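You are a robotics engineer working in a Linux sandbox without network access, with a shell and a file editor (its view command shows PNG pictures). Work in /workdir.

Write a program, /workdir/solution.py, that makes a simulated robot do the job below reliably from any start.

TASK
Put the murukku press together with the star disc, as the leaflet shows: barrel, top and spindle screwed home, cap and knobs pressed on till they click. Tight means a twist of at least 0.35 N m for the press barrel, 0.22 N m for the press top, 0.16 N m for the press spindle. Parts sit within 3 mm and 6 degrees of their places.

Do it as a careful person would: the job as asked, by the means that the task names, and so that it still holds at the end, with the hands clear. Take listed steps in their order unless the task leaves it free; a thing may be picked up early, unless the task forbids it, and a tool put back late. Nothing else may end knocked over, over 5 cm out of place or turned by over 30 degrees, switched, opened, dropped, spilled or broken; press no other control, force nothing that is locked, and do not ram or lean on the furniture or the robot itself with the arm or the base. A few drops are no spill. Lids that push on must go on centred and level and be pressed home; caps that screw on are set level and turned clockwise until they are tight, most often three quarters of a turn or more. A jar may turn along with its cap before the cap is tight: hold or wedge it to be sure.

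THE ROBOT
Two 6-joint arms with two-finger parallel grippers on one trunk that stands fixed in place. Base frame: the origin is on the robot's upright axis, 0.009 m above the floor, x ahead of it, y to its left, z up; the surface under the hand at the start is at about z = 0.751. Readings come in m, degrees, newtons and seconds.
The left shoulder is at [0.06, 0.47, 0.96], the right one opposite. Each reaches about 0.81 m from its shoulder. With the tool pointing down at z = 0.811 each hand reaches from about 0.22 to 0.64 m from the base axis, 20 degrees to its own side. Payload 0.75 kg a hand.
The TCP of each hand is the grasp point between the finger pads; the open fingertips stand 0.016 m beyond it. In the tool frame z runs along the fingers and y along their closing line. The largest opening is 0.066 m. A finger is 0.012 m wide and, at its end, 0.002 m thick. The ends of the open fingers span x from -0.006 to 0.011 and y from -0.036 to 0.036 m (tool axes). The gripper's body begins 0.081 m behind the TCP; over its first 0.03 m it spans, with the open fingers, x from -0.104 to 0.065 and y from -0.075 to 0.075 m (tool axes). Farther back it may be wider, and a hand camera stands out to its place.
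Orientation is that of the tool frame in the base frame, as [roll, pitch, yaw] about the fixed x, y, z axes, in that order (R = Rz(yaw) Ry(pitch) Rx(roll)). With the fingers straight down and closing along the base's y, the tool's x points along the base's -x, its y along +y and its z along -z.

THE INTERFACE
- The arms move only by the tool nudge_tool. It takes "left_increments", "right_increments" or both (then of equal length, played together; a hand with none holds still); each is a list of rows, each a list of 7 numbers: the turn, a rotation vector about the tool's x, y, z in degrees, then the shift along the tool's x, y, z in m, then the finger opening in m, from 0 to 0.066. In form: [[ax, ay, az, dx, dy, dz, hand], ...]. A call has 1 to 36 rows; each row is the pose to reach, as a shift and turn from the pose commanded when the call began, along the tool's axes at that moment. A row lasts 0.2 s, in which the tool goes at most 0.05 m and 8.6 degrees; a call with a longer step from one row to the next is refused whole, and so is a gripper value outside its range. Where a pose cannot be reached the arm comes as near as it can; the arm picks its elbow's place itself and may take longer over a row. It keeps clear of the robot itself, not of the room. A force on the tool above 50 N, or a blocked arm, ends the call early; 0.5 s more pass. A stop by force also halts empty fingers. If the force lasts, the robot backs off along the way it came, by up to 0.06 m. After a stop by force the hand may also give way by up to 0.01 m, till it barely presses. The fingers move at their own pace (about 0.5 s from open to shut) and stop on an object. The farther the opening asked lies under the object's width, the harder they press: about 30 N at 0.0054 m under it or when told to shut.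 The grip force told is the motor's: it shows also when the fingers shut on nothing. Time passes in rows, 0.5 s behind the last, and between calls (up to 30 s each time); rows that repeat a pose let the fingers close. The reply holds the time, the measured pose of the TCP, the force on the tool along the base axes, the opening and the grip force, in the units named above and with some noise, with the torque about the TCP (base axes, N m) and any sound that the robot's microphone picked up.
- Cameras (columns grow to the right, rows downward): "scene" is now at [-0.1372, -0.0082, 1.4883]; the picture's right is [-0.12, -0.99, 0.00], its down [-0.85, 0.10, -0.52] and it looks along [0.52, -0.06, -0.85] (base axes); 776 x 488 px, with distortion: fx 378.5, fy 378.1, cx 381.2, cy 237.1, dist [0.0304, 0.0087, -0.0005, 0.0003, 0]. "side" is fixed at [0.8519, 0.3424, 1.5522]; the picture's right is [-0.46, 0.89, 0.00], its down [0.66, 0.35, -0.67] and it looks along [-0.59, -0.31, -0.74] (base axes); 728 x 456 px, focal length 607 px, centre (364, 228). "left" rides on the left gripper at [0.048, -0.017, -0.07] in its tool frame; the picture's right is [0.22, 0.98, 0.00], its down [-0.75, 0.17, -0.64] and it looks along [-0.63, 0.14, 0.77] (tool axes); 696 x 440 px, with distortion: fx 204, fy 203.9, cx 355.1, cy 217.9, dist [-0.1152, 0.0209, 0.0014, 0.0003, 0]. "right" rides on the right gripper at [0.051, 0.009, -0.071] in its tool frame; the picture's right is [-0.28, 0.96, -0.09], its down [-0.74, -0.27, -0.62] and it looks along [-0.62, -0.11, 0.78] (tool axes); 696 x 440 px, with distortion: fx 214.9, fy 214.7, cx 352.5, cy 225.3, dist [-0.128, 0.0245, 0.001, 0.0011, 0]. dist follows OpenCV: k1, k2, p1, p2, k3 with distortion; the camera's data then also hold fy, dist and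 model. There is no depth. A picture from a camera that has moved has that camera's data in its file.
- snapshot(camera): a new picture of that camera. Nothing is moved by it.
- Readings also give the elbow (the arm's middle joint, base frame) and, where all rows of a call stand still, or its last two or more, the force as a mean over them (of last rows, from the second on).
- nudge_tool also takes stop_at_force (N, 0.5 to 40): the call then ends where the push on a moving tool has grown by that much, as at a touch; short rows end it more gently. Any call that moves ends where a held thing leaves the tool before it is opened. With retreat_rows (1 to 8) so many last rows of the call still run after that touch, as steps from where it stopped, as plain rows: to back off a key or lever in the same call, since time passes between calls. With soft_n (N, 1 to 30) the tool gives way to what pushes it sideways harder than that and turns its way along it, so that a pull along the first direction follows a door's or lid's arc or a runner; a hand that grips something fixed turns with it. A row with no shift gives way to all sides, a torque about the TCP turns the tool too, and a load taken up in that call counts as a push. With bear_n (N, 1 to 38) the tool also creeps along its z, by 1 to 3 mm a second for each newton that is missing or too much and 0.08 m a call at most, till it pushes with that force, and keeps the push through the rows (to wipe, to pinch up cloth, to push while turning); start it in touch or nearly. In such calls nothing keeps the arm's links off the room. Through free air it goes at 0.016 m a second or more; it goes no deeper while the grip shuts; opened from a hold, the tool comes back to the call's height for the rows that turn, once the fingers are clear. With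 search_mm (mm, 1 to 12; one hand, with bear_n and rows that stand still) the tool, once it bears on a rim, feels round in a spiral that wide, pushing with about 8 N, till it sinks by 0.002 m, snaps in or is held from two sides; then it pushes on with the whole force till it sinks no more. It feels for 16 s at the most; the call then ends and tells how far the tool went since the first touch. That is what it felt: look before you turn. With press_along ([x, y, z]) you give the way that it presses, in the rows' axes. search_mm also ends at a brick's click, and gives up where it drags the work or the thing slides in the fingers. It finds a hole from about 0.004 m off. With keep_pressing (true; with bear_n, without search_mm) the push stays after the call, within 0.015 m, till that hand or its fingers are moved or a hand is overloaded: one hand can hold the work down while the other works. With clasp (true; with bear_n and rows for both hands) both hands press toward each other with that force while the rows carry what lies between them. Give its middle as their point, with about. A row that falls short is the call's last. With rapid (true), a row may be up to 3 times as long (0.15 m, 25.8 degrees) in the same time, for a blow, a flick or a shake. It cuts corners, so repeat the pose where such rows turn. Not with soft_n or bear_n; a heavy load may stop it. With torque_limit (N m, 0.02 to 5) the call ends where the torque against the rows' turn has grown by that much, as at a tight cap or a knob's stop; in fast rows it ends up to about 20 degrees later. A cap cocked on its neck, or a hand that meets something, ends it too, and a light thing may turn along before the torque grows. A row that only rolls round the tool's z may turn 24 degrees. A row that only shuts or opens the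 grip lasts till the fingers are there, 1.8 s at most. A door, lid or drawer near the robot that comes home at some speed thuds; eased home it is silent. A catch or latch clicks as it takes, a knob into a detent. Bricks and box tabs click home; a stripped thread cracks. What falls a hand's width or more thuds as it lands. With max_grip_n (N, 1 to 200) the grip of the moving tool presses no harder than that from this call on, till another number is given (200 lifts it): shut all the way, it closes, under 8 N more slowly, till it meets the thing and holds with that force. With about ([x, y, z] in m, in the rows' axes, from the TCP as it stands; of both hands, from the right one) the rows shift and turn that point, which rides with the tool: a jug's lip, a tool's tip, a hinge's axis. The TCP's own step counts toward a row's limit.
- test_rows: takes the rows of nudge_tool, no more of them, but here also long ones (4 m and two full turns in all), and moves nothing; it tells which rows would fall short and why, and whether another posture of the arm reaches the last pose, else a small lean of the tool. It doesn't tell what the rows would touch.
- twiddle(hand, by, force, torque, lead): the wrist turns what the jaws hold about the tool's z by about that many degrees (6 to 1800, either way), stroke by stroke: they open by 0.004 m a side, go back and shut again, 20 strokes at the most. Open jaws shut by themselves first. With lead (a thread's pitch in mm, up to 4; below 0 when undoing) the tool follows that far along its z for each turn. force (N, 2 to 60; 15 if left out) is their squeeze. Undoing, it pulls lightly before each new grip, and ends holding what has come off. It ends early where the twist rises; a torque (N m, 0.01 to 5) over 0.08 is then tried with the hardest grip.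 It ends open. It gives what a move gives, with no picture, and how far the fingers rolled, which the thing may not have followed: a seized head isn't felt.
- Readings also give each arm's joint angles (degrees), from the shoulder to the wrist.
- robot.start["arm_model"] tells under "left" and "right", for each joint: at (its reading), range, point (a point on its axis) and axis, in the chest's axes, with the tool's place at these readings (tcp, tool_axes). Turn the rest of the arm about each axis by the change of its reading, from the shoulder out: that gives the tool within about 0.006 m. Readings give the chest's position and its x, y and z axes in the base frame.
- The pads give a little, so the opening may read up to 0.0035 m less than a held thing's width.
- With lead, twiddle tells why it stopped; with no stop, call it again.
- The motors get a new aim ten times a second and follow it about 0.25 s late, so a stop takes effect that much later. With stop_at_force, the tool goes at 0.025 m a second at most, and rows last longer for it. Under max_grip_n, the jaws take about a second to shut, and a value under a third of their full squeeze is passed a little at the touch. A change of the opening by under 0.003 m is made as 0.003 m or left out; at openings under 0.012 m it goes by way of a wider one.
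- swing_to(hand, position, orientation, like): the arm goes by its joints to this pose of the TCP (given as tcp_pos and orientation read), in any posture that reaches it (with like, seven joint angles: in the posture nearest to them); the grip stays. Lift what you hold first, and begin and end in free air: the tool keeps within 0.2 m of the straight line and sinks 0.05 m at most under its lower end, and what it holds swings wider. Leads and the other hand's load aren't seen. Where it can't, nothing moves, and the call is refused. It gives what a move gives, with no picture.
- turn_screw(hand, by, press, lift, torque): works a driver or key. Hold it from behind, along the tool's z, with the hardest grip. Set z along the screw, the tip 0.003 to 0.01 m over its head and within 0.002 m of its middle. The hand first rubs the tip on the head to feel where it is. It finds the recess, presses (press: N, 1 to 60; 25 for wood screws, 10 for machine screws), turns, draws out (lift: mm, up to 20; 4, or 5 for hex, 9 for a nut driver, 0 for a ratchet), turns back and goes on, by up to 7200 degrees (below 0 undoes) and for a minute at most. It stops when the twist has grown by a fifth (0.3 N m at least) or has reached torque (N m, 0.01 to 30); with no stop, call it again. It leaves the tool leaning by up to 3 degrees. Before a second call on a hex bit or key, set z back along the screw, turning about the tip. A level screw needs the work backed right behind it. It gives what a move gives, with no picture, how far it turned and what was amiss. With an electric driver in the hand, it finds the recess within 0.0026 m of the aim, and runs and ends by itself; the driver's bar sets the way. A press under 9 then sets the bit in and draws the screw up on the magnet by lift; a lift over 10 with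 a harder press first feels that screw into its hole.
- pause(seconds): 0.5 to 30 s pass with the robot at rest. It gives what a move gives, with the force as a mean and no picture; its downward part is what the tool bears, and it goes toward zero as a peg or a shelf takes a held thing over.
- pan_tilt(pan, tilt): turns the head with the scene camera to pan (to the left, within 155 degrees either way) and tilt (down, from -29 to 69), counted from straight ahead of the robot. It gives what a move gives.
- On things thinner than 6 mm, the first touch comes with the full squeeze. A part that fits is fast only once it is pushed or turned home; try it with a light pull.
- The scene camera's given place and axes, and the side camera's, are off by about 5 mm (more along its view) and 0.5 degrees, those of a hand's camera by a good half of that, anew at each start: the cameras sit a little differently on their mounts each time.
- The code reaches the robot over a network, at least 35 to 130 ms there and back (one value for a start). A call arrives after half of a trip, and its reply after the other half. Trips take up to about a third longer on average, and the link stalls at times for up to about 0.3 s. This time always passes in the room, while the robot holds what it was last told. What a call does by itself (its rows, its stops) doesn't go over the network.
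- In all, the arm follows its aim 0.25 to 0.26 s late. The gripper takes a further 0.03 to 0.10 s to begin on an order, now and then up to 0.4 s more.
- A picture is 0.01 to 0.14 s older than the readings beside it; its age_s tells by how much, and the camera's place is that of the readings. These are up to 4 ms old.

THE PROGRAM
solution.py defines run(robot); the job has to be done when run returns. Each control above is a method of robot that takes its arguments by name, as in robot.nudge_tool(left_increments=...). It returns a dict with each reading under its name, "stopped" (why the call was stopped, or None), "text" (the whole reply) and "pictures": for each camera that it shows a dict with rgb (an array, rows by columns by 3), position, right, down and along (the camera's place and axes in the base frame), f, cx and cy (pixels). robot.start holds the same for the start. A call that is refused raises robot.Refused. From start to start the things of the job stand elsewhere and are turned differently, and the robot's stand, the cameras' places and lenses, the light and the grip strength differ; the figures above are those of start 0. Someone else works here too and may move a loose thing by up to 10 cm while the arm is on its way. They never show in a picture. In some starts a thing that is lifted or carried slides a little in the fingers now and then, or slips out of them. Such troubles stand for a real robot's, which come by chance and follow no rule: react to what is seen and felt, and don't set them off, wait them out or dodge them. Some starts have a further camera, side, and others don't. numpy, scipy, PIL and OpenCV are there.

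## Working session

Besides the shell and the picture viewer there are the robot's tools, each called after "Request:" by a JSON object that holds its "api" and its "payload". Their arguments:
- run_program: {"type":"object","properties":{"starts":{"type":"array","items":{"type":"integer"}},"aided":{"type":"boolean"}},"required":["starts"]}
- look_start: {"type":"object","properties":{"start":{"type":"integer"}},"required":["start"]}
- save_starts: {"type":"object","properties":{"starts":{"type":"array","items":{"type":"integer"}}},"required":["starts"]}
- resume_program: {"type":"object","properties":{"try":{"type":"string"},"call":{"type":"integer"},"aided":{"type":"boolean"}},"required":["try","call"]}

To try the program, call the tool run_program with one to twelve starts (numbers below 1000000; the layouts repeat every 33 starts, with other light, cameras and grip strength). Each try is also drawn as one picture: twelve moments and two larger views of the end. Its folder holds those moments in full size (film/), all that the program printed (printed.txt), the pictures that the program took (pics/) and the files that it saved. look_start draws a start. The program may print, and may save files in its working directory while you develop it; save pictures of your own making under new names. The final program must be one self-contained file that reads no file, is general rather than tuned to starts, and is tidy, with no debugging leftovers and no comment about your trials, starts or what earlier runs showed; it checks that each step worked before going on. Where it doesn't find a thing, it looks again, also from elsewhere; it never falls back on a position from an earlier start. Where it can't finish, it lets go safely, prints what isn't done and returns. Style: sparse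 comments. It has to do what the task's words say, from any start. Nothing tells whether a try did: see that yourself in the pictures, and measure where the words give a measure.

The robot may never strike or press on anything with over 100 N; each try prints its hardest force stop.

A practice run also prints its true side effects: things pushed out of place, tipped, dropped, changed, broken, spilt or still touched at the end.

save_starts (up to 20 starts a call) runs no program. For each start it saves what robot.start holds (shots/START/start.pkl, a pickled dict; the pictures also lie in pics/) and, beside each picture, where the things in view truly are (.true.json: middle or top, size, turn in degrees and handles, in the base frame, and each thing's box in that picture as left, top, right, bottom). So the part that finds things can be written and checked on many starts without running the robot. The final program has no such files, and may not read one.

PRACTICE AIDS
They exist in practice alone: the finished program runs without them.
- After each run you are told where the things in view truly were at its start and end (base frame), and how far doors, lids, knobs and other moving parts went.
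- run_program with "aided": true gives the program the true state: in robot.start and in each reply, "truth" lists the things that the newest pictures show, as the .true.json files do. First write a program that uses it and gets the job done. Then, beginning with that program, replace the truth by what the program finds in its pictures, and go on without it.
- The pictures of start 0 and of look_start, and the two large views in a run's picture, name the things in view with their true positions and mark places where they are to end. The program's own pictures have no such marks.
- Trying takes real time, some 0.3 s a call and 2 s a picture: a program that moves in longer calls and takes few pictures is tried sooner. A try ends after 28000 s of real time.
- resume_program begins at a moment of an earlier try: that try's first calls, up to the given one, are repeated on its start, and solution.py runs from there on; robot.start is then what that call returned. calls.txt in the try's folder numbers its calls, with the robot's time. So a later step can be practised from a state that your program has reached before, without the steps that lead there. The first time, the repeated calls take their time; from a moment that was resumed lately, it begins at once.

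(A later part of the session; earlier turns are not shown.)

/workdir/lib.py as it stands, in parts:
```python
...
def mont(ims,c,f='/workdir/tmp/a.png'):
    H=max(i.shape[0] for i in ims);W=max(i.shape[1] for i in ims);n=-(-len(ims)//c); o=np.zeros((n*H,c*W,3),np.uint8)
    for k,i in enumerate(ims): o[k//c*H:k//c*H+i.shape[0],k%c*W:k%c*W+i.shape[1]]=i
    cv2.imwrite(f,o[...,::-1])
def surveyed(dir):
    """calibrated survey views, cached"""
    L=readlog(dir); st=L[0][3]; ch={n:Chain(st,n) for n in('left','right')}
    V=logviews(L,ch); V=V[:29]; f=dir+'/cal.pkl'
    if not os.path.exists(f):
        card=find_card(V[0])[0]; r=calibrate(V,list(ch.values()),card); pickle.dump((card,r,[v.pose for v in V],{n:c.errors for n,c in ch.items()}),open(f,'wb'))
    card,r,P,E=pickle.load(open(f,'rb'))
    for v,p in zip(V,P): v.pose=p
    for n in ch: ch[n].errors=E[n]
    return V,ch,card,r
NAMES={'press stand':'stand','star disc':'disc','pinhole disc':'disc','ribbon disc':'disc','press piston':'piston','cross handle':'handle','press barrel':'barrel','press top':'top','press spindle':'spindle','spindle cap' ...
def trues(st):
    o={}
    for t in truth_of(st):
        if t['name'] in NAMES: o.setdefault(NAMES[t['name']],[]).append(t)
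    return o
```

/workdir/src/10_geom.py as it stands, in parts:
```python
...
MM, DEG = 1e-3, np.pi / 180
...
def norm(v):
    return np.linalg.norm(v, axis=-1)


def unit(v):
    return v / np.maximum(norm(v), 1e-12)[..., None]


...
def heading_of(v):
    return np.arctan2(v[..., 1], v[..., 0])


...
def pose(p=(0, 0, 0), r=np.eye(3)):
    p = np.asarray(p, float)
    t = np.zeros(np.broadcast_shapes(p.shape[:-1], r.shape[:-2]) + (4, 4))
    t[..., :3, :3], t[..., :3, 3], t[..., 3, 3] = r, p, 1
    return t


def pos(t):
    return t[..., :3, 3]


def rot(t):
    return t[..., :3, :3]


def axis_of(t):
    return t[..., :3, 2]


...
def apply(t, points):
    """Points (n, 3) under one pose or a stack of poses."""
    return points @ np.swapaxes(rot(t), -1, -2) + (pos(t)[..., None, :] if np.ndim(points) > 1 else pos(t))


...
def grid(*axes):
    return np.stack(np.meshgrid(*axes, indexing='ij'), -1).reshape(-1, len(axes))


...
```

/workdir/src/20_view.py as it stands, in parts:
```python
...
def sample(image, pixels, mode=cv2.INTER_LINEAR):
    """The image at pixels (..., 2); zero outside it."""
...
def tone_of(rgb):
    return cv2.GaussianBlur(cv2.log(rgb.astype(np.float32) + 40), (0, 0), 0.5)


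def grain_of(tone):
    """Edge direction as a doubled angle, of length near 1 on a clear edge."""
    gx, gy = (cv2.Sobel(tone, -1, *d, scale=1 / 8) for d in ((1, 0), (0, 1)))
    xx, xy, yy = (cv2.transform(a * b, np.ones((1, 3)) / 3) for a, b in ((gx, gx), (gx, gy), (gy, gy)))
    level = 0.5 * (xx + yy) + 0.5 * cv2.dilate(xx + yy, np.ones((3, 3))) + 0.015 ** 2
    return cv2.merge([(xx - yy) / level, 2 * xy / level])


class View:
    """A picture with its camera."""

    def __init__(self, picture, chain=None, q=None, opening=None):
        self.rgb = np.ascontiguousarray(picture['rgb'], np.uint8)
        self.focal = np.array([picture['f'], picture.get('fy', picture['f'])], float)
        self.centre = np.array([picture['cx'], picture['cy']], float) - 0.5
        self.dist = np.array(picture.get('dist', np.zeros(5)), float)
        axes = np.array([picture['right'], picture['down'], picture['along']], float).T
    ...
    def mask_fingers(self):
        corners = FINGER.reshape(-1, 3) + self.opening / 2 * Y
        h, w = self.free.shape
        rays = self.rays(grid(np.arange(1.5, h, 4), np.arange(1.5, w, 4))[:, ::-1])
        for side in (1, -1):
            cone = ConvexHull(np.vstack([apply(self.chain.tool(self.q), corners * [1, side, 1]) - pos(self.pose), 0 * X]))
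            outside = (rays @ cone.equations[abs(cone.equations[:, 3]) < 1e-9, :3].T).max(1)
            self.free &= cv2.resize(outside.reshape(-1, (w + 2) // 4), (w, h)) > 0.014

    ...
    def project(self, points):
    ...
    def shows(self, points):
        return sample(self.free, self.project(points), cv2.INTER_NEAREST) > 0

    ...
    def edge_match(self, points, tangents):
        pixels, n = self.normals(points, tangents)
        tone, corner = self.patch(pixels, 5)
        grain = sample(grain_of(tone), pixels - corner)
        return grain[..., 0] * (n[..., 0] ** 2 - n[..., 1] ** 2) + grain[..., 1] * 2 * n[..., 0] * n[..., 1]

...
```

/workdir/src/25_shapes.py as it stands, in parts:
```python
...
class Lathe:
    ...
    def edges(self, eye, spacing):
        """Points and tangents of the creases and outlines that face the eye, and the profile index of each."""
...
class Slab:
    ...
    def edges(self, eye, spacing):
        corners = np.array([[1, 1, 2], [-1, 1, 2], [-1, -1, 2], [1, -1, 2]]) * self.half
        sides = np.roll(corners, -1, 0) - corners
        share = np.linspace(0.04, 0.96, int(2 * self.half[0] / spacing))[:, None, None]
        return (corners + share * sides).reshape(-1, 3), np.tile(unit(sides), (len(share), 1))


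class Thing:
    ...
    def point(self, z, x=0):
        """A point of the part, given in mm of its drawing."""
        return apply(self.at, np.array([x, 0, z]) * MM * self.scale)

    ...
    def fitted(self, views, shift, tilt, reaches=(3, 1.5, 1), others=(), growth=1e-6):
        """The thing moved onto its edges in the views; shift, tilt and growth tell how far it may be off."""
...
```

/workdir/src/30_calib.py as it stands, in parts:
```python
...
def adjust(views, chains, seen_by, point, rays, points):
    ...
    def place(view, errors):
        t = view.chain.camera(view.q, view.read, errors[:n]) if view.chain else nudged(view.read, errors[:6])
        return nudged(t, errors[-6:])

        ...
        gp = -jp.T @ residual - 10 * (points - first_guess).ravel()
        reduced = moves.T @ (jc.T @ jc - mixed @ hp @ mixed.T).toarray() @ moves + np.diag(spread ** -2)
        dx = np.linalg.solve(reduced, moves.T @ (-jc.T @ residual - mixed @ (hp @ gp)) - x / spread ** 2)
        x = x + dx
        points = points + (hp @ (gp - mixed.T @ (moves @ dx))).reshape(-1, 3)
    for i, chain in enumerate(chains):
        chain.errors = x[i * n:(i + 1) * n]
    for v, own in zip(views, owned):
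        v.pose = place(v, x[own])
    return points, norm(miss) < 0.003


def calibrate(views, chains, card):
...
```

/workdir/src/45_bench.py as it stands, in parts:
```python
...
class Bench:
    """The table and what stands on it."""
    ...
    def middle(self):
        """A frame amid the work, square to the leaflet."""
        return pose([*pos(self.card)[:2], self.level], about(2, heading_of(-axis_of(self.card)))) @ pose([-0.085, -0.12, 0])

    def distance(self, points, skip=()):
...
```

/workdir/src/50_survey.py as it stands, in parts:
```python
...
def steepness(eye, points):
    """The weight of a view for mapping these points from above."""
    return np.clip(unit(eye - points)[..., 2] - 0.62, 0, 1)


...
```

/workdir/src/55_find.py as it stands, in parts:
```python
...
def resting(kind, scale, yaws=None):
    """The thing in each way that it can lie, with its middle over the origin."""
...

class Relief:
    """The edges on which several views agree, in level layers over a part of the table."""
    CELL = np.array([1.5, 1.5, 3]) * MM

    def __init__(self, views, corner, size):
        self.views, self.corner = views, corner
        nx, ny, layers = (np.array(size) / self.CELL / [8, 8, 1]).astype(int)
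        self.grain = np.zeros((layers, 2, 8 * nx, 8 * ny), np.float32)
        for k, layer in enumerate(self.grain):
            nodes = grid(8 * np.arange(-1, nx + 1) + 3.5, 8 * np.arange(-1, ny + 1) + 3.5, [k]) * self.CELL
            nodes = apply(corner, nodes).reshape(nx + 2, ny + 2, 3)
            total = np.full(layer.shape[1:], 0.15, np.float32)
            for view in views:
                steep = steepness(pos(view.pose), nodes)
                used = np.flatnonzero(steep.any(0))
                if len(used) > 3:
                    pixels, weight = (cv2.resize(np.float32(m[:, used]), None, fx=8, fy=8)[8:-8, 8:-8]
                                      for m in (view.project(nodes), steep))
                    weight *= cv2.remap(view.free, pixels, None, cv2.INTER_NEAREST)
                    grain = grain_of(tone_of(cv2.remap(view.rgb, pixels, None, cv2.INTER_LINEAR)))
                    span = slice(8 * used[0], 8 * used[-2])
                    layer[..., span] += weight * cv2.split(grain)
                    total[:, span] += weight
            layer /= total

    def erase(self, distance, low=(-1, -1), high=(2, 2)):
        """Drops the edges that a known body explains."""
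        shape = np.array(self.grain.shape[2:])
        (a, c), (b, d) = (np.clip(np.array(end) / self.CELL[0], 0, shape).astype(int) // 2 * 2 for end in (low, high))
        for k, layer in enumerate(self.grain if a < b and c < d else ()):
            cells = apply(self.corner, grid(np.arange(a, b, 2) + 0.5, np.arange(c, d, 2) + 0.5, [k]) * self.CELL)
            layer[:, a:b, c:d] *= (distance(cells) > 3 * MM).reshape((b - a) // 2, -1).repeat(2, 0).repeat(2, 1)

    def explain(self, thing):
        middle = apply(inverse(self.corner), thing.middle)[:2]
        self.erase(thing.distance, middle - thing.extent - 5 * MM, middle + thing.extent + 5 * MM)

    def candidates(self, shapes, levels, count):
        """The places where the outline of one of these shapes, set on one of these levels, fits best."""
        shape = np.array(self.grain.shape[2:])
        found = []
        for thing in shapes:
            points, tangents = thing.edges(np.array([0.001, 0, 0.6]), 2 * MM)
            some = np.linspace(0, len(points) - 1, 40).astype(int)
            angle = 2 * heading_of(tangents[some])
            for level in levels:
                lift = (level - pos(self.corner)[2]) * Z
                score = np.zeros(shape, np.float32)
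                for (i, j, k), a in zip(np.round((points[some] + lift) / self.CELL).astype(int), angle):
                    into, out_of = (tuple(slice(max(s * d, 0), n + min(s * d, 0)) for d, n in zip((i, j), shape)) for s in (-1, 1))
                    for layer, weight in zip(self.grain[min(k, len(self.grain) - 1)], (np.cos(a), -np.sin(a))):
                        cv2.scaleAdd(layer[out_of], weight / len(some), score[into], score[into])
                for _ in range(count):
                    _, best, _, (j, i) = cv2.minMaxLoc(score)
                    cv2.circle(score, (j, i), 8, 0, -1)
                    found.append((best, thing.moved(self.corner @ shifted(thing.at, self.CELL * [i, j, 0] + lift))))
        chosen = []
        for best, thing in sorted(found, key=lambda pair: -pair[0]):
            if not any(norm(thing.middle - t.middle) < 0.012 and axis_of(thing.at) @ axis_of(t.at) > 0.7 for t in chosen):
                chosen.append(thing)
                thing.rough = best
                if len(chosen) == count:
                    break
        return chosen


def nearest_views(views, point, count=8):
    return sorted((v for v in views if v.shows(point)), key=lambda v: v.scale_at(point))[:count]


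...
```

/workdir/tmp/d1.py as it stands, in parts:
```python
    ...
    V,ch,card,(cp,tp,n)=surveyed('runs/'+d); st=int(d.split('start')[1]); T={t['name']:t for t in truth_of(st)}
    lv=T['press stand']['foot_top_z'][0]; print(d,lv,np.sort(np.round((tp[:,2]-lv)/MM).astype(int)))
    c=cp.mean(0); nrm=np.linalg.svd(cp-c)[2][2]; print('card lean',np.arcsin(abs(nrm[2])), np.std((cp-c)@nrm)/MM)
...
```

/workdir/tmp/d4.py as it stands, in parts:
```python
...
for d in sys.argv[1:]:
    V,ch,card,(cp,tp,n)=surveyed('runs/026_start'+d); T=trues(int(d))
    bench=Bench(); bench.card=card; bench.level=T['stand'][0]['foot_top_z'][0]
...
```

View /workdir/tmp/a.png

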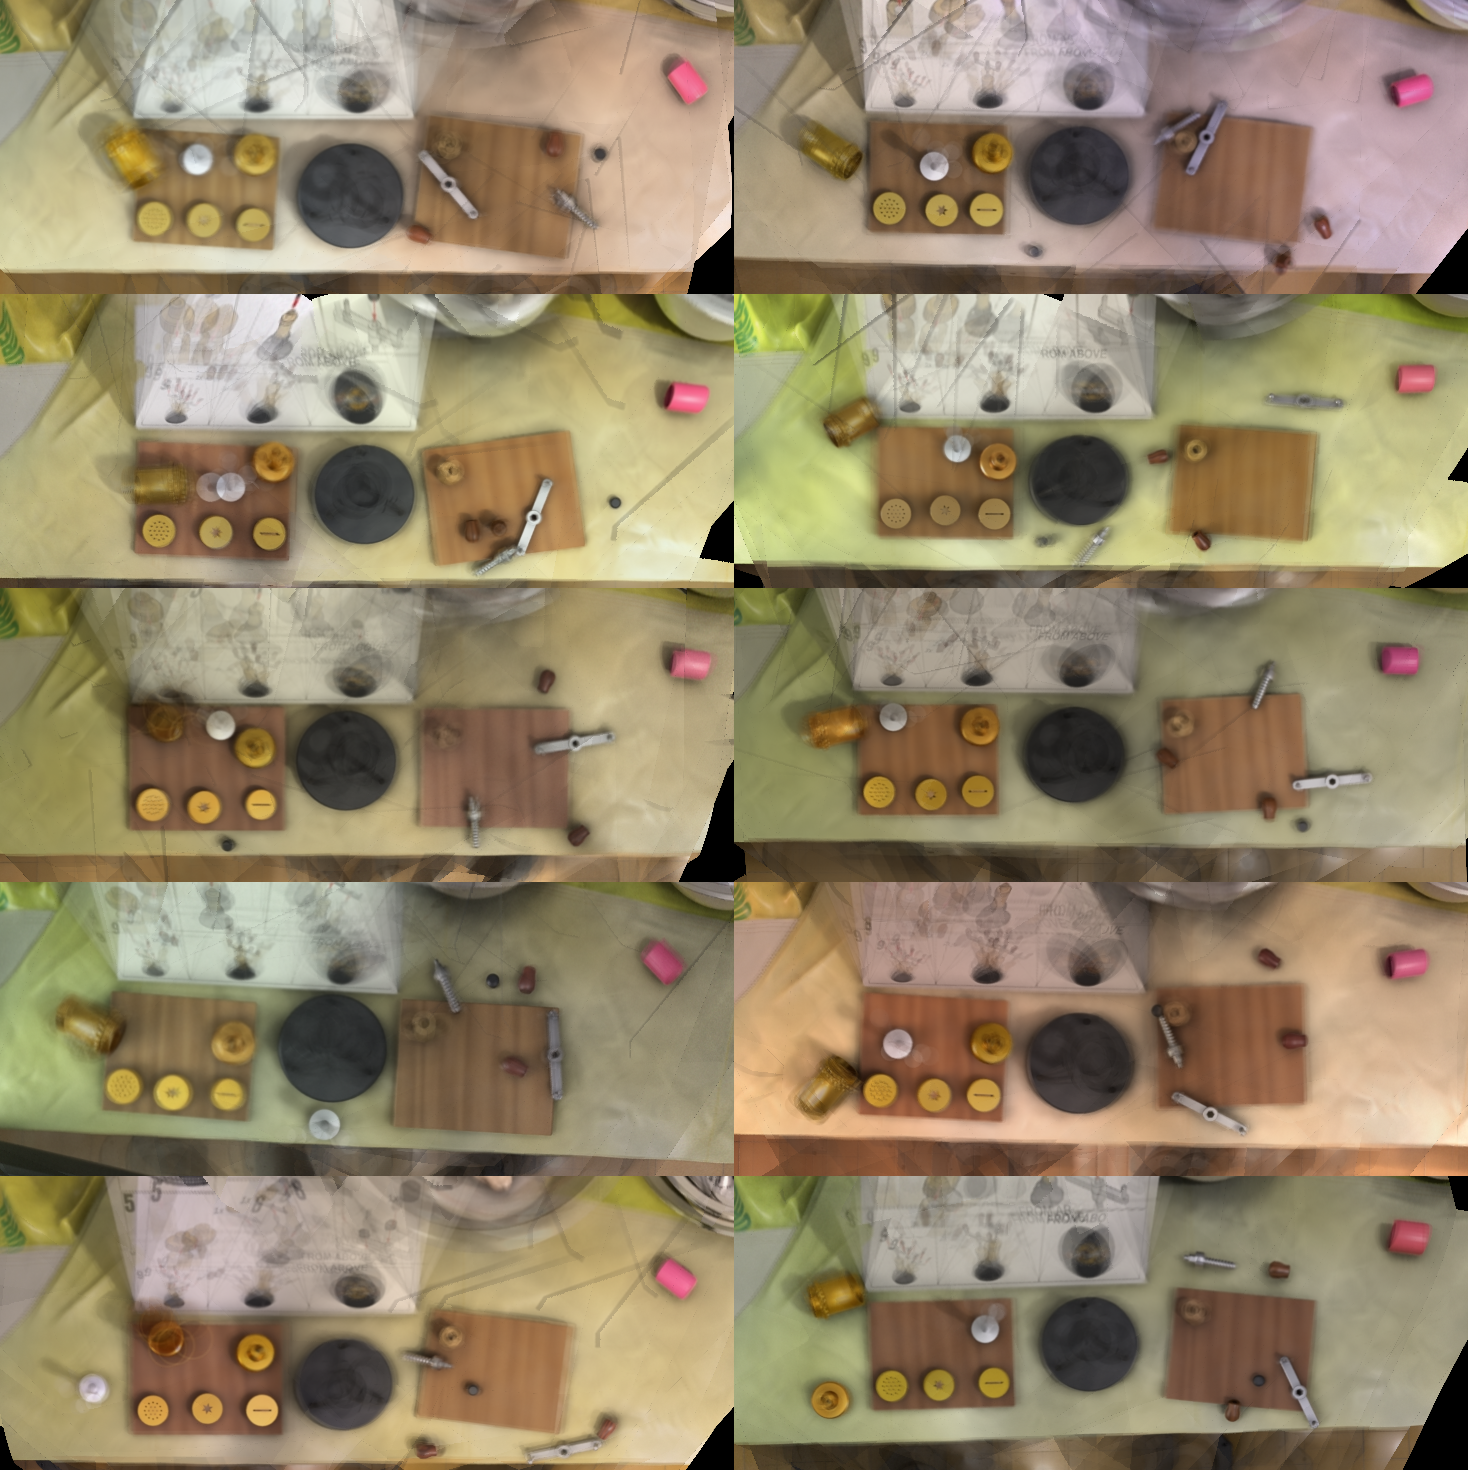

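```bash
cd /workdir && cat > tmp/d5.py <<'E'
from lib import *
ims=[]
for d in ('5','3'):
    V,ch,card,(cp,tp,n)=surveyed('runs/026_start'+d); T=trues(int(d)); print(V[1].dist,V[-1].dist,n); [print(c.errors[:6]/DEG,c.errors[6:12]/MM) for c in ch.values()]
    P=(grid(np.arange(.06,-.06,-.001),np.arange(.06,-.06,-.001),[0])+T['cap'][0]['centre']).reshape(120,-1,3)
    for i,v in enumerate(V):
        if v.shows(P[60,60]): px=v.project(P); im=sample(v.rgb,px).copy(); cv2.putText(im,'%d'%i,(2,12),0,.45,(255,0,0)); ims.append(im)
mont(ims,11)
E
./py tmp/d5.py
```

```text
[-0.12  0.04 -0.   -0.    0.  ] [-0.09  0.02 -0.   -0.    0.  ] [372 100 227 218 295 140 257  84 258 275 352 270 231 307 210 133 108  77  67 117 253 255 277 194 245 443 309 414 449]
[ 2.15 -0.23 -0.09 -6.68  0.68  0.56] [ 9.42  4.27 -6.65  5.3   0.53 -0.6 ]
[-0.22 -0.02 -0.08  0.23 -0.83 -3.1 ] [ 2.82 -0.82 -6.85 -3.23 -3.51  6.84]
[-0.11  0.03 -0.   -0.    0.  ] [-0.07  0.02  0.   -0.    0.  ] [320 139 303 199 386 212 390 316 272 311 316 272 202 201 378  48  32  60  58  38  41 101 112 129 130 135 129 221 213]
[ 0.06  0.06 -0.36 -2.83 -3.38 -0.31] [-4.18  0.59 -2.37 -0.92  4.11  3.42]
[ 0.37 -0.01  0.08 -3.6   0.54 -3.43] [ 0.79  1.86 -4.59 -3.58 -1.67  0.28]
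```

View /workdir/tmp/a.png

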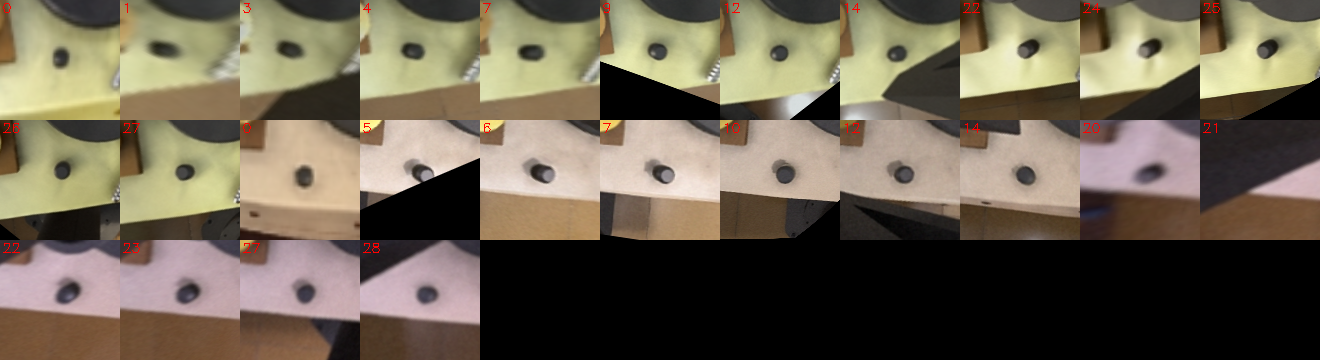

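```bash
cd /workdir && cat > tmp/d6.py <<'E'
from lib import *
ims=[]
for d in ('5','3','15'):
    V,ch,card,(cp,tp,n)=surveyed('runs/026_start'+d)
    for vs in (V[1:15],V[15:]):
        im=np.uint8(np.clip(np.std([v.rgb for v in vs],0)*5,0,255)); v=vs[0]; v.free[:]=1; v.mask_fingers()
        cv2.drawContours(im,cv2.findContours(v.free,1,1)[0],-1,(255,0,0)); ims.append(cv2.resize(im,None,fx=.65,fy=.65,interpolation=3))
    if d=='3': x=V[21].rgb.copy(); cv2.circle(x,np.int32(V[21].project(np.array([.308,.021,.772]))),8,(255,0,0),2)
ims[0]=cv2.resize(x,None,fx=.65,fy=.65,interpolation=3)
mont(ims,3)
E
./py tmp/d6.py
```

```text
(no output)
```

View /workdir/tmp/a.png

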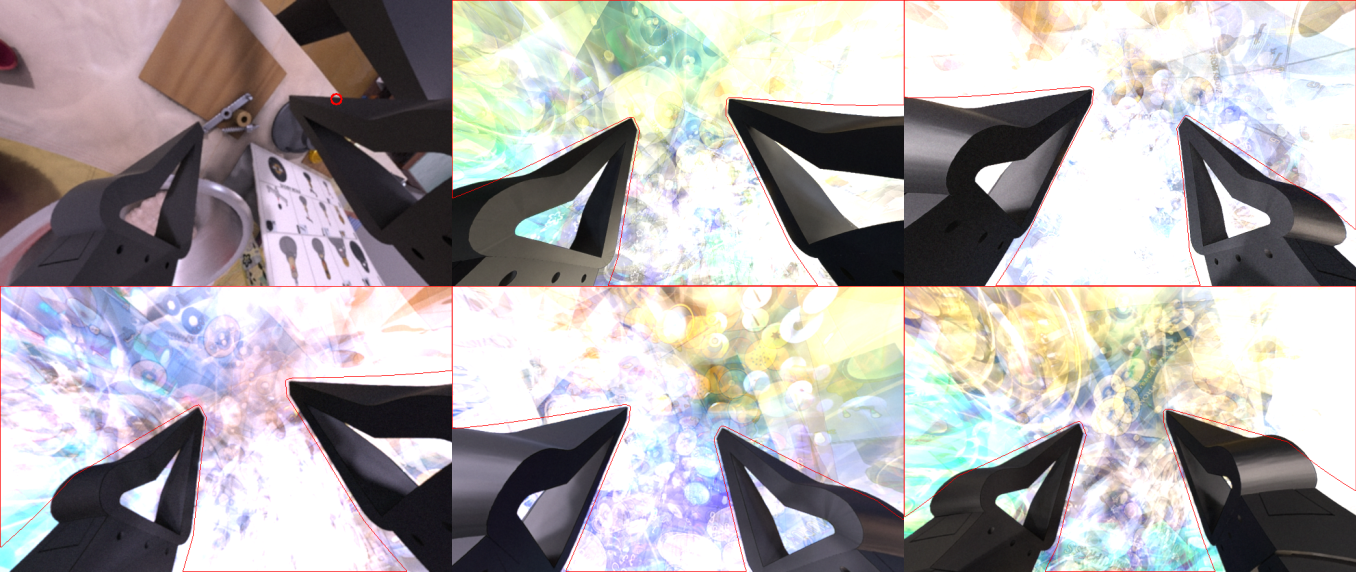

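```bash
cd /workdir && python - <<'E'
p='src/20_view.py'; s=open(p).read()
s=s.replace('''        h, w = self.free.shape
''','''        h, w = self.free.shape
        self.free[:] = 1
''')
open(p,'w').write(s)
p='src/30_calib.py'; s=open(p).read()
s=s.replace('''        v.pose = place(v, x[own])
''','''        v.pose = place(v, x[own])
        if v.chain:
            v.mask_fingers()
''')
open(p,'w').write(s)
p='lib.py'; s=open(p).read()
s=s.replace('''ch[n].errors=E[n]
''','''ch[n].errors=E[n]
    for v in V[1:]: v.mask_fingers()
''')
open(p,'w').write(s)
p='src/55_find.py'; s=open(p).read()
old=s[s.index("            total = np.full"):s.index("    def erase")]
s=s.replace(old,'''            total = np.full(layer.shape[1:], 1e-4, np.float32)
            mean = np.zeros(layer.shape[1:] + (3,), np.float32)
            for view, soft in zip(views, softs):
                steep = steepness(pos(view.pose), nodes)
                used = np.flatnonzero(steep.any(0))
                if len(used) > 3:
                    pixels, weight = (cv2.resize(np.float32(m[:, used]), None, fx=8, fy=8)[8:-8, 8:-8]
                                      for m in (view.project(nodes), steep))
                    weight *= cv2.remap(soft, pixels, None, cv2.INTER_LINEAR) / np.float32(250)
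                    tone = tone_of(cv2.remap(view.rgb, pixels, None, cv2.INTER_LINEAR))
                    span = slice(8 * used[0], 8 * used[-2])
                    layer[..., span] += weight * cv2.split(grain_of(cv2.GaussianBlur(tone, (0, 0), OPT['blur'])))
                    mean[:, span] += tone * cv2.merge([weight] * 3)
                    total[:, span] += weight
            layer *= (1 - OPT['mix']) / (total + 0.15)
            layer += OPT['mix'] * total / (total + 0.15) * cv2.split(grain_of(cv2.GaussianBlur(mean / total[..., None], (0, 0), OPT['blur'])))

''')
s=s.replace('''        self.grain = np.zeros((layers''','''        softs = [np.uint8(10 * np.minimum(cv2.distanceTransform(np.pad(v.free, 1), cv2.DIST_L2, 3)[1:-1, 1:-1], 25)) for v in views]
        self.grain = np.zeros((layers''')
s=s.replace('''            some = np.linspace(0, len(points) - 1, 40).astype(int)
            angle = 2 * heading_of(tangents[some])
''','''            angle = 2 * heading_of(tangents)
            rarity = np.cumsum(np.exp(1.5 * np.cos(angle - angle[:, None])).sum(1) ** -OPT['bal'])
            some = np.searchsorted(rarity, np.arange(0.5, 40) / 40 * rarity[-1])
            angle = angle[some]
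''')
open(p,'w').write(s)
E
cat > tmp/d3.py <<'E'
from lib import *
import lib
for opt in sys.argv[1:]:
  lib.OPT=dict(zip(('blur','mix','bal'),map(float,opt.split(',')))); res={}
  for d in ['026_start%d'%s for s in (1,3,4,5,6,7,11,12,15,17)]:
    V,ch,card,(cp,tp,n)=surveyed('runs/'+d); st=int(d.split('start')[1]); T=trues(st)
    bench=Bench(); bench.card=card
    R=Relief(V[1:],bench.middle@pose([-.19,-.56,-.018]),(.42,1.08,.125))
    C=R.candidates([t for s in np.arange(.9,1.12,.02) for t in resting('stand',s)],bench.level+np.arange(-15,19,3)*MM,1)
    f=C[0].fitted(nearest_views(V,C[0].middle,12),3*MM,1e-6,growth=.02); off=f.middle-T['stand'][0]['centre']
    sc,lv=f.scale,pos(f.at)[2]; R.explain(f); R.erase(lambda p:np.maximum(abs((p-pos(card))@rot(card)[:,0])-.215,(p-pos(card))@axis_of(card)-.006))
    for kind,num in (('disc',3),('top',1),('piston',1),('barrel',1),('holder',1),('handle',1),('spindle',1),('knob',2),('cap',1)):
        C=R.candidates(resting(kind,sc),lv+sc*MM*np.array([17] if kind=='disc' else [0,8]),10)
        if kind=='holder': R.explain(C[0]); continue
        E=np.array([[norm(c.middle-off-t['centre']) for c in C] for t in T[kind]]); r=np.array([c.rough for c in C]); false=max(r[E.min(0)>.02],default=r[-1])
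        res.setdefault(kind,[]).append(min(max(r[e<.012],default=0) for e in E)/false)
        for e in E:
            if e.min()<.012: R.explain(C[np.argmax(e<.012)])
  print(opt,' '.join('%s %.2f/%.2f'%(k,min(v),np.median(v)) for k,v in res.items()),flush=True)
E
./py tmp/d3.py .1,0,1 .8,0,1 .8,0,2 > tmp/o1 & ./py tmp/d3.py .1,1,1 .8,1,1 .8,.5,1 > tmp/o2; wait; cat tmp/o1 tmp/o2
```

```text
.1,0,1 disc 1.31/1.75 top 1.50/1.74 piston 0.00/1.92 barrel 0.90/1.19 handle 1.01/1.49 spindle 0.00/0.00 knob 0.00/1.15 cap 1.35/1.82
.8,0,1 disc 1.24/1.76 top 1.40/1.66 piston 0.00/1.81 barrel 0.92/1.11 handle 0.98/1.55 spindle 0.00/0.00 knob 0.85/1.05 cap 1.12/1.85
.8,0,2 disc 1.24/1.76 top 1.40/1.52 piston 0.00/1.81 barrel 0.89/1.21 handle 0.00/1.12 spindle 0.00/0.00 knob 0.86/1.01 cap 1.17/1.50
.1,1,1 disc 1.17/1.41 top 1.27/1.43 piston 0.84/1.46 barrel 0.63/0.96 handle 0.95/1.53 spindle 0.00/0.00 knob 0.00/0.96 cap 1.18/1.48
.8,1,1 disc 1.25/1.47 top 1.21/1.42 piston 0.80/1.42 barrel 0.70/0.93 handle 1.02/1.57 spindle 0.00/0.00 knob 0.75/0.88 cap 1.23/1.37
.8,.5,1 disc 1.27/1.63 top 1.23/1.59 piston 0.75/1.60 barrel 0.83/1.01 handle 1.05/1.63 spindle 0.00/0.00 knob 0.83/1.04 cap 1.35/1.76
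```

```bash
cd /workdir && cat > tmp/d4.py <<'E'
from lib import *
def oddness(view):
    small = cv2.medianBlur(view.rgb[::3, ::3].copy(), 27)
    mix = np.array([[1, -1, 0], [.4, .4, -.8], [.1, .1, .1]]) / .11
    ground = cv2.transform(tone_of(cv2.resize(small, view.free.shape[::-1])), mix); own = cv2.transform(tone_of(view.rgb), mix)
    least = np.min([cv2.transform((own - np.roll(ground, d, (0, 1))) ** 2, np.ones((1, 3))) for d in grid([-16, 0, 16], [-16, 0, 16])], 0)
    return 1 - np.exp(-least)
ims=[]
for d in sys.argv[1:]:
    V,ch,card,(cp,tp,n)=surveyed('runs/026_start'+d); T=trues(int(d))
    bench=Bench(); bench.card=card; bench.level=T['stand'][0]['foot_top_z'][0]+np.mean([c.errors[8] for c in ch.values()])
    P=apply(bench.middle,grid(np.arange(.2,-.16,-.0015),np.arange(.48,-.54,-.0015),[.015])).reshape(241,-1,3); S=0;W=1e-6
    for v in V[1:]:
        near=ndimage.distance_transform_edt(1-v.free,return_distances=False,return_indices=True); v.rgb=v.rgb[tuple(near)]
        px=v.project(P); w=steepness(pos(v.pose),P)*sample(v.free,px,0); S=S+sample(oddness(v),px)*w; W=W+w
    ims.append(np.uint8(255*S/W)[...,None].repeat(3,2))
mont(ims,2)
E
./py tmp/d4.py 1 3 4 5 6 7 12 15
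```

```text
Traceback (most recent call last):
  File "/workdir/tmp/d4.py", line 12, in <module>
    P=apply(bench.middle,grid(np.arange(.2,-.16,-.0015),np.arange(.48,-.54,-.0015),[.015])).reshape(241,-1,3); S=0;W=1e-6
ValueError: cannot reshape array of size 489600 into shape (241,newaxis,3)
```

View /workdir/tmp/a.png

```text
The path /workdir/tmp/a.png does not exist. Please provide a valid path.
```

```bash
cd /workdir && sed -i 's/reshape(241/reshape(240/' tmp/d4.py && ./py tmp/d4.py 1 3 4 5 6 7 12 15
```

```text
(no output)
```

View /workdir/tmp/a.png

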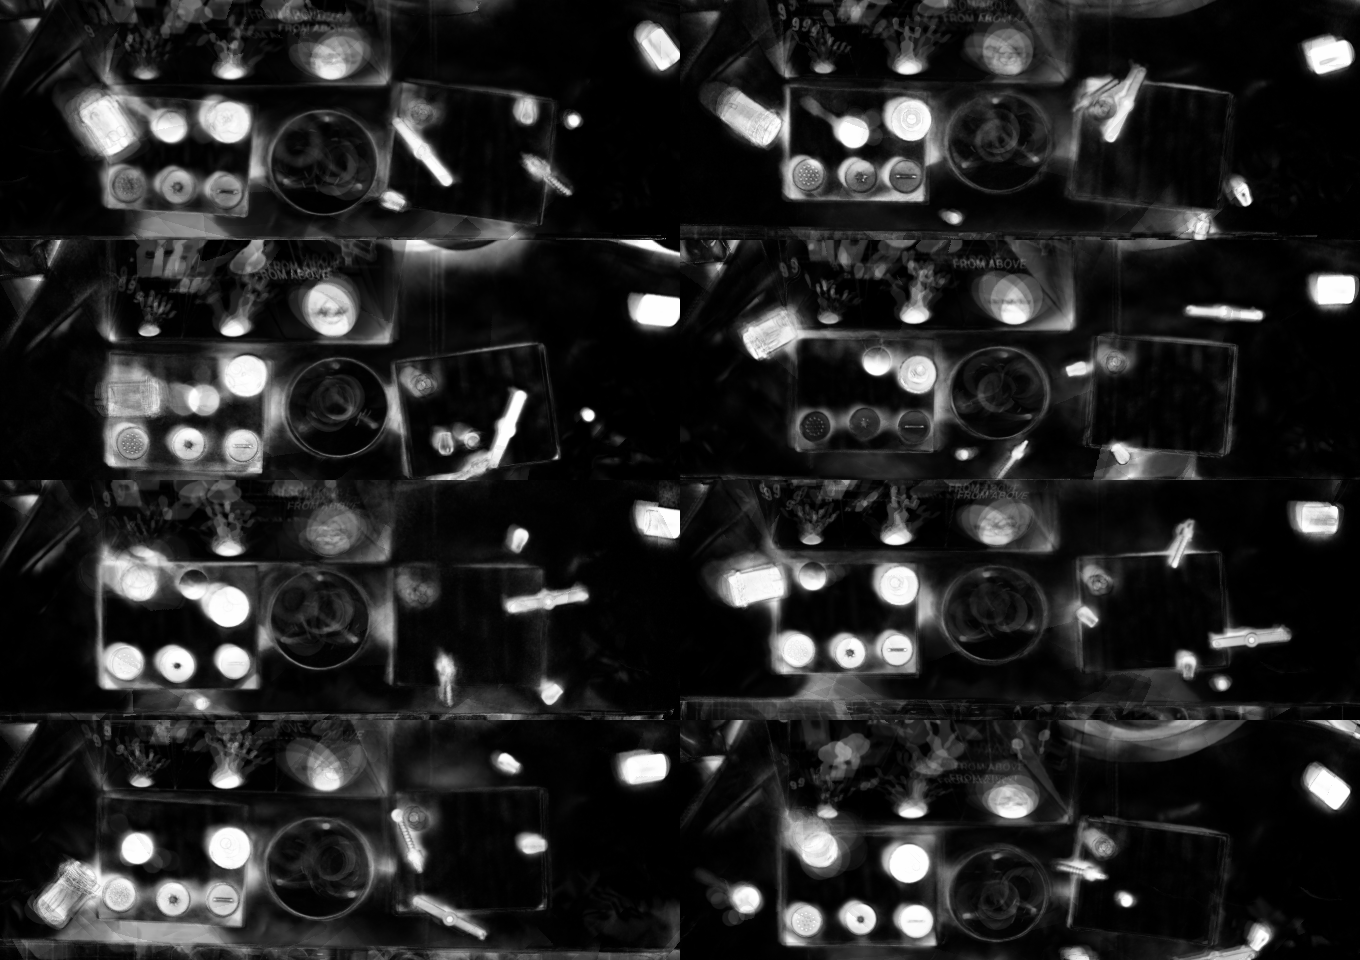

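```bash
cd /workdir && cat > tmp/d4.py <<'E'
from lib import *
def oddness(view, spots):
    mix = np.array([[40, -40, 0, 40], [16, 16, -32, 30], [4, 4, 4, -44]], float)
    def cells(rgb): return tuple(np.clip(c, 0, n - 1).astype(int) for c, n in zip(cv2.split(cv2.transform(tone_of(rgb), mix)), (80, 70, 26)))
    ground = sample(np.float32(np.dstack(cells(cv2.medianBlur(view.rgb[::3, ::3].copy(), 31)))), view.project(spots[view.shows(spots)]) / 3, 0).astype(int)
    odd = np.ones((80, 70, 26)); odd[tuple(ground.T)] = 0
    return np.float32(1 - np.exp(-(ndimage.distance_transform_edt(odd) / 3.2) ** 2))[cells(view.rgb)]
ims=[]
for d in sys.argv[1:]:
    V,ch,card,(cp,tp,n)=surveyed('runs/026_start'+d); T=trues(int(d))
    bench=Bench(); bench.card=card; bench.level=T['stand'][0]['foot_top_z'][0]+np.mean([c.errors[8] for c in ch.values()])
    P=apply(bench.middle,grid(np.arange(.2,-.16,-.0015),np.arange(.48,-.54,-.0015),[.015])).reshape(240,-1,3); S=0;W=1e-6
    g=grid(np.arange(-.09,.2,.02),np.arange(-.5,.5,.02),[0]); g=g[(norm(g)>.1)&((g[:,0]<.05)|(abs(g[:,1]-.12)>.25))]; spots=apply(bench.middle,g)
    for v in V[1:]:
        near=ndimage.distance_transform_edt(1-v.free,return_distances=False,return_indices=True); v.rgb=v.rgb[tuple(near)]
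        px=v.project(P); w=steepness(pos(v.pose),P)*sample(v.free,px,0); S=S+sample(oddness(v,spots),px)*w; W=W+w
    ims.append(np.uint8(255*S/W)[...,None].repeat(3,2))
mont(ims,2)
E
./py tmp/d4.py 1 3 4 5 6 7 12 15
```

```text
(no output)
```

View /workdir/tmp/a.png

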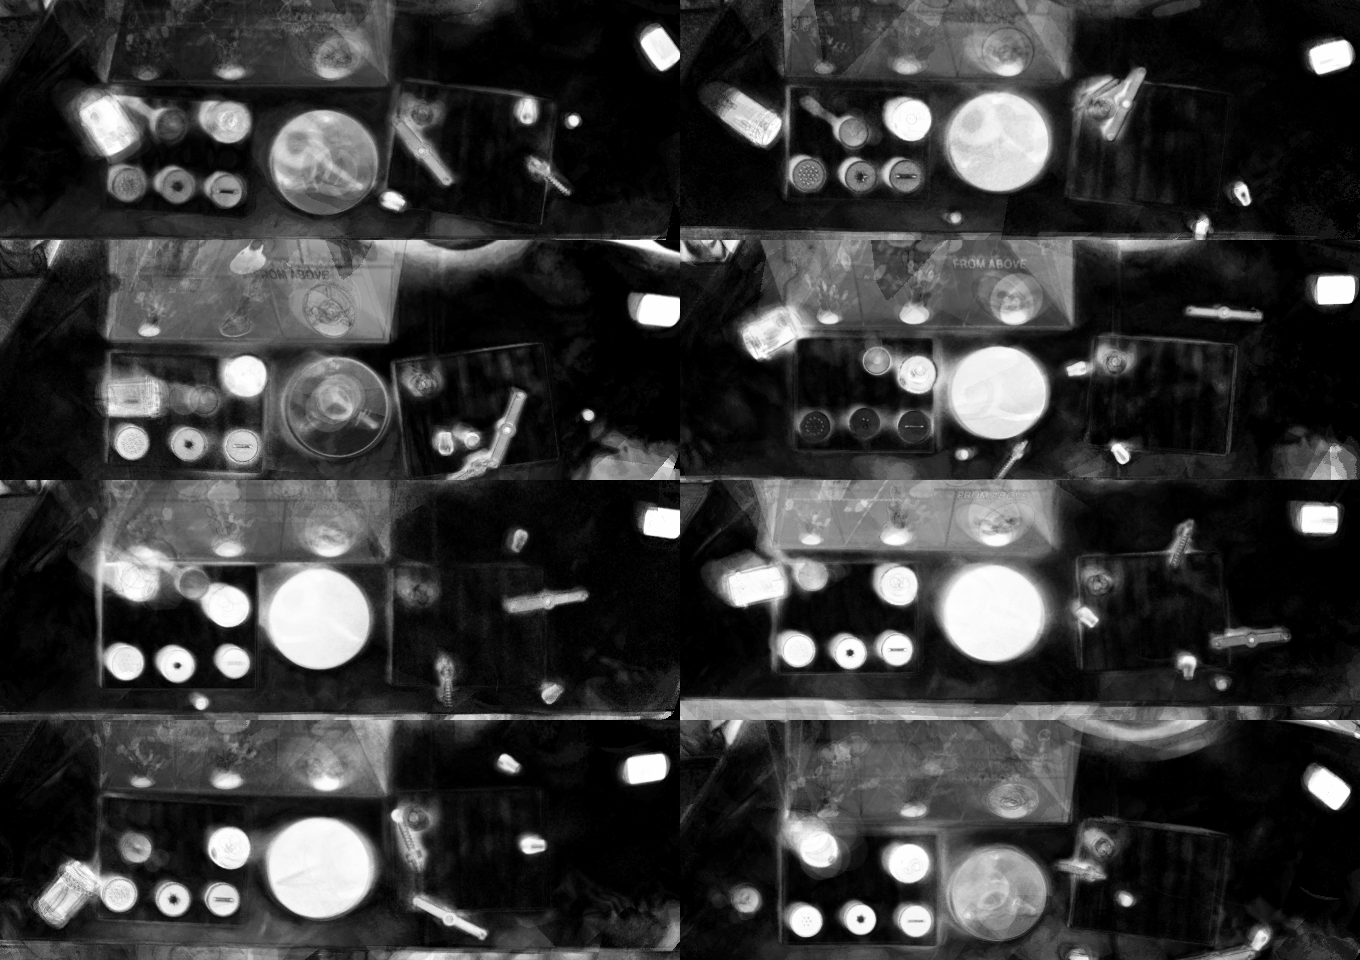

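```bash
cd /workdir && cat > tmp/d5.py <<'E'
from lib import *
import lib; lib.OPT=dict(blur=.1,mix=0,bal=1)
rows=[[],[],[],[]]
for d in (1,3,4,5,6,7,11,12,15,17):
    V,ch,card,(cp,tp,n)=surveyed('runs/026_start%d'%d); T=trues(d); c=np.array(T['spindle'][0]['centre'])+np.mean([c.errors[6:9] for c in ch.values()],0)*Z
    R=Relief(V[1:],pose(c-[.06,.06,0]),(.1201,.1201,.0031)); g=R.grain[0]
    hsv=np.dstack([(np.arctan2(g[1],g[0])/DEG/2)%180,255+0*g[0],np.clip(np.hypot(*g)*330,0,255)]); rows[0].append(cv2.resize(cv2.cvtColor(np.uint8(hsv),cv2.COLOR_HSV2RGB),(150,150)))
    P=(grid(*[np.arange(150)*.0008-.06]*2,[0])+c).reshape(150,150,3)
    for k,v in enumerate(nearest_views(V,c,3)): rows[k+1].append(sample(v.rgb,v.project(P),2))
mont(sum(rows,[]),10)
E
./py tmp/d5.py
```

```text
(no output)
```

View /workdir/tmp/a.png

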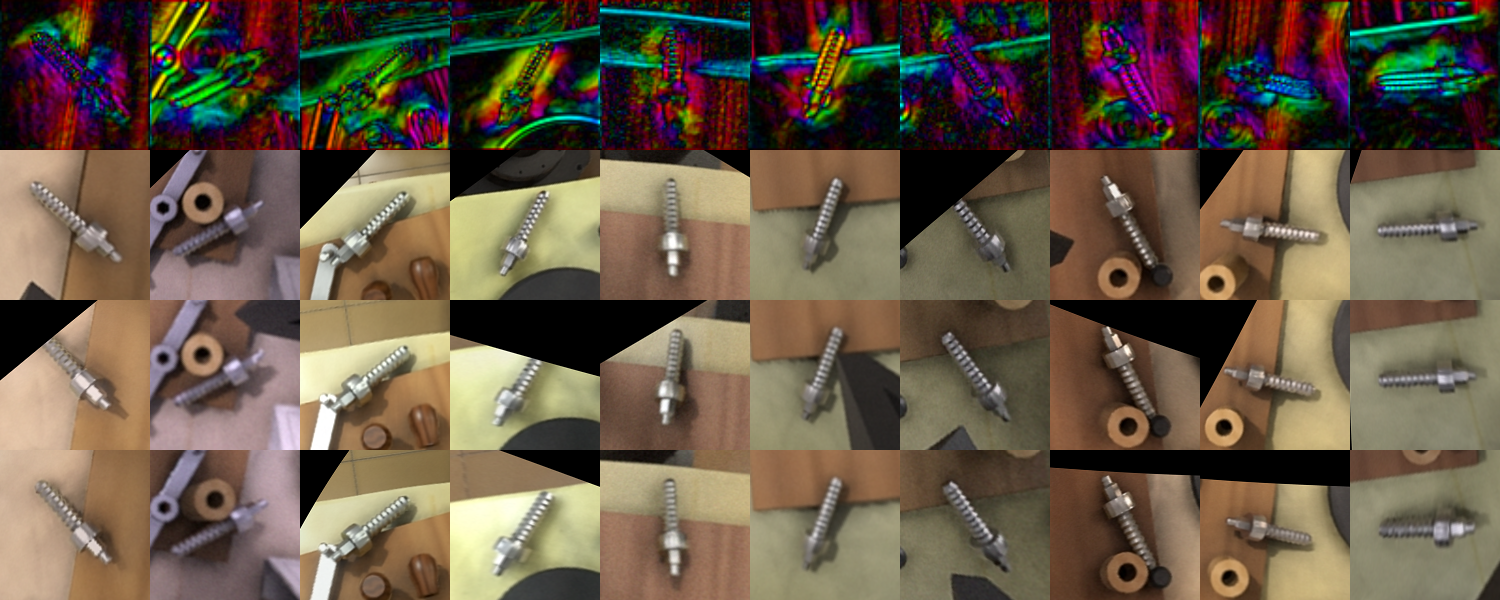

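```bash
cd /workdir && python - <<'E'
p='src/20_view.py'; s=open(p).read()
old=s[s.index("def grain_of"):s.index("class View")]
s=s.replace(old,'''def grain_of(tone, faint=0.015):
    """Edge direction as a doubled angle, of length near 1 on a clear edge, and how busy the picture is."""
    gx, gy = (cv2.Sobel(tone, -1, *d, scale=1 / 8) for d in ((1, 0), (0, 1)))
    xx, xy, yy = (cv2.transform(a * b, np.ones((1, 3)) / 3) for a, b in ((gx, gx), (gx, gy), (gy, gy)))
    level = 0.5 * (xx + yy) + 0.5 * cv2.dilate(xx + yy, np.ones((3, 3)))
    return np.array([(xx - yy) / (level + faint ** 2), 2 * xy / (level + faint ** 2), level / (level + OPT['thr'] ** 2)])


''')
s=s.replace("sample(grain_of(tone), pixels - corner)","sample(np.dstack(grain_of(tone)), pixels - corner)")
open(p,'w').write(s)
p='src/55_find.py'; s=open(p).read()
old=s[s.index("            total = np.full"):s.index("    def erase")]
s=s.replace(old,'''            total = np.full(layer.shape[1:], 0.15, np.float32)
            for view in views:
                steep = steepness(pos(view.pose), nodes)
                used = np.flatnonzero(steep.any(0))
                if len(used) > 3:
                    pixels, weight = (cv2.resize(np.float32(m[:, used]), None, fx=8, fy=8)[8:-8, 8:-8]
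                                      for m in (view.project(nodes), steep))
                    weight *= cv2.remap(view.free, pixels, None, cv2.INTER_NEAREST)
                    tone = cv2.GaussianBlur(tone_of(cv2.remap(view.rgb, pixels, None, cv2.INTER_LINEAR)), (0, 0), OPT['blur'])
                    span = slice(8 * used[0], 8 * used[-2])
                    layer[..., span] += weight * grain_of(tone, OPT['faint'])
                    total[:, span] += weight
            layer /= total

''')
s=s.replace(s[s.index("        softs = "):s.index("        self.grain = np.zeros((layers")],'')
s=s.replace("(layers, 2, 8 * nx","(layers, 3, 8 * nx")
old=s[s.index("            points, tangents = thing.edges(np.array"):s.index("                for _ in range(count):")]
s=s.replace(old,'''            points, channels, weights = stencil(thing)
            for level in levels:
                lift = (level - pos(self.corner)[2]) * Z
                score = np.zeros(shape, np.float32)
                for (i, j, k), channel, weight in zip(np.round((points + lift) / self.CELL).astype(int), channels, weights):
                    into, out_of = (tuple(slice(max(s * d, 0), n + min(s * d, 0)) for d, n in zip((i, j), shape)) for s in (-1, 1))
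                    cv2.scaleAdd(self.grain[min(k, len(self.grain) - 1), channel][out_of], weight, score[into], score[into])
''')
s=s.replace('''class Relief:''','''def stencil(thing):
    """Points, channels and weights that tell the thing as it is seen from above."""
    def some(weights, count):
        return np.searchsorted(np.cumsum(weights), np.arange(0.5, count) / count * np.sum(weights))

    points, tangents = thing.edges(np.array([0.001, 0, 0.6]), 2 * MM)
    angle = 2 * heading_of(tangents)
    edge = some(1 / np.exp(1.5 * np.cos(angle - angle[:, None])).sum(1), 40)
    around = points + OPT['out'] * MM * unit(np.cross(tangents, Z)) * np.array([1, -1])[:, None, None]
    around = around[cKDTree(points[:, :2]).query(around[..., :2])[0] > OPT['out'] * .9 * MM]
    outside = around[some(thing.distance(around) > 4 * MM, 20)]
    inside = thing.point(0) + np.linspace(0.05, 0.95, 10)[:, None] * thing.height * axis_of(thing.at) if thing.kind == 'spindle' else points[edge[::4]]
    return (np.vstack([points[edge], points[edge], inside, outside]), np.repeat([0, 1, 2], [40, 40, 30]),
            np.r_[np.cos(angle[edge]) / 40, -np.sin(angle[edge]) / 40, [OPT['w'] / 10] * 10, [-OPT['w'] * OPT['neg'] / 20] * 20])


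class Relief:''')
open(p,'w').write(s)
s=open('tmp/d3.py').read()
s=s.replace("dict(zip(('blur','mix','bal'),map(float,opt.split(','))))","dict(dict(blur=.1,faint=.03,thr=.07,out=7,w=.6,neg=1),**eval('dict(%s)'%opt))")
s=s.replace("'%s %.2f/%.2f'%(k,min(v),np.median(v))","'%s %.2f %.2f/%.2f'%(k,*sorted(v)[:2],np.median(v))")
open('tmp/d3.py','w').write(s)
E
./py tmp/d3.py w=.6 w=1.2 neg=.5 > tmp/o1 & ./py tmp/d3.py faint=.06 thr=.12,w=1 blur=.7 > tmp/o2; wait; cat tmp/o1 tmp/o2
```

```text
w=.6 disc 1.08 1.36/1.53 top 1.66 1.78/1.97 piston 0.00 1.45/2.00 barrel 1.29 1.33/1.44 handle 0.82 0.97/1.45 spindle 0.00 0.00/0.00 knob 0.00 0.80/1.04 cap 1.44 1.47/1.94
w=1.2 disc 0.97 1.20/1.44 top 1.48 1.48/1.74 piston 0.00 1.53/1.61 barrel 1.02 1.21/1.31 handle 0.00 0.90/1.29 spindle 0.00 0.00/0.00 knob 0.00 0.70/0.91 cap 1.17 1.30/1.69
neg=.5 disc 1.12 1.33/1.51 top 1.48 1.67/1.82 piston 0.00 1.27/1.99 barrel 1.28 1.29/1.37 handle 1.08 1.14/1.52 spindle 0.00 0.93/1.04 knob 0.87 0.89/1.08 cap 1.29 1.40/1.86
faint=.06 disc 1.00 1.26/1.50 top 1.64 1.84/2.00 piston 0.00 1.44/2.07 barrel 1.24 1.29/1.48 handle 0.87 0.96/1.44 spindle 0.00 0.00/0.00 knob 0.00 0.75/1.02 cap 1.45 1.51/2.00
thr=.12,w=1 disc 1.01 1.21/1.42 top 1.62 1.71/1.96 piston 0.00 1.42/2.24 barrel 1.11 1.17/1.44 handle 0.93 1.02/1.52 spindle 0.00 0.00/0.00 knob 0.00 0.75/0.97 cap 1.33 1.57/1.98
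blur=.7 disc 1.04 1.28/1.49 top 1.68 1.74/1.88 piston 0.00 1.34/2.03 barrel 1.26 1.26/1.32 handle 0.84 0.87/1.45 spindle 0.00 0.00/0.00 knob 0.00 0.71/0.97 cap 1.40 1.42/1.98
```

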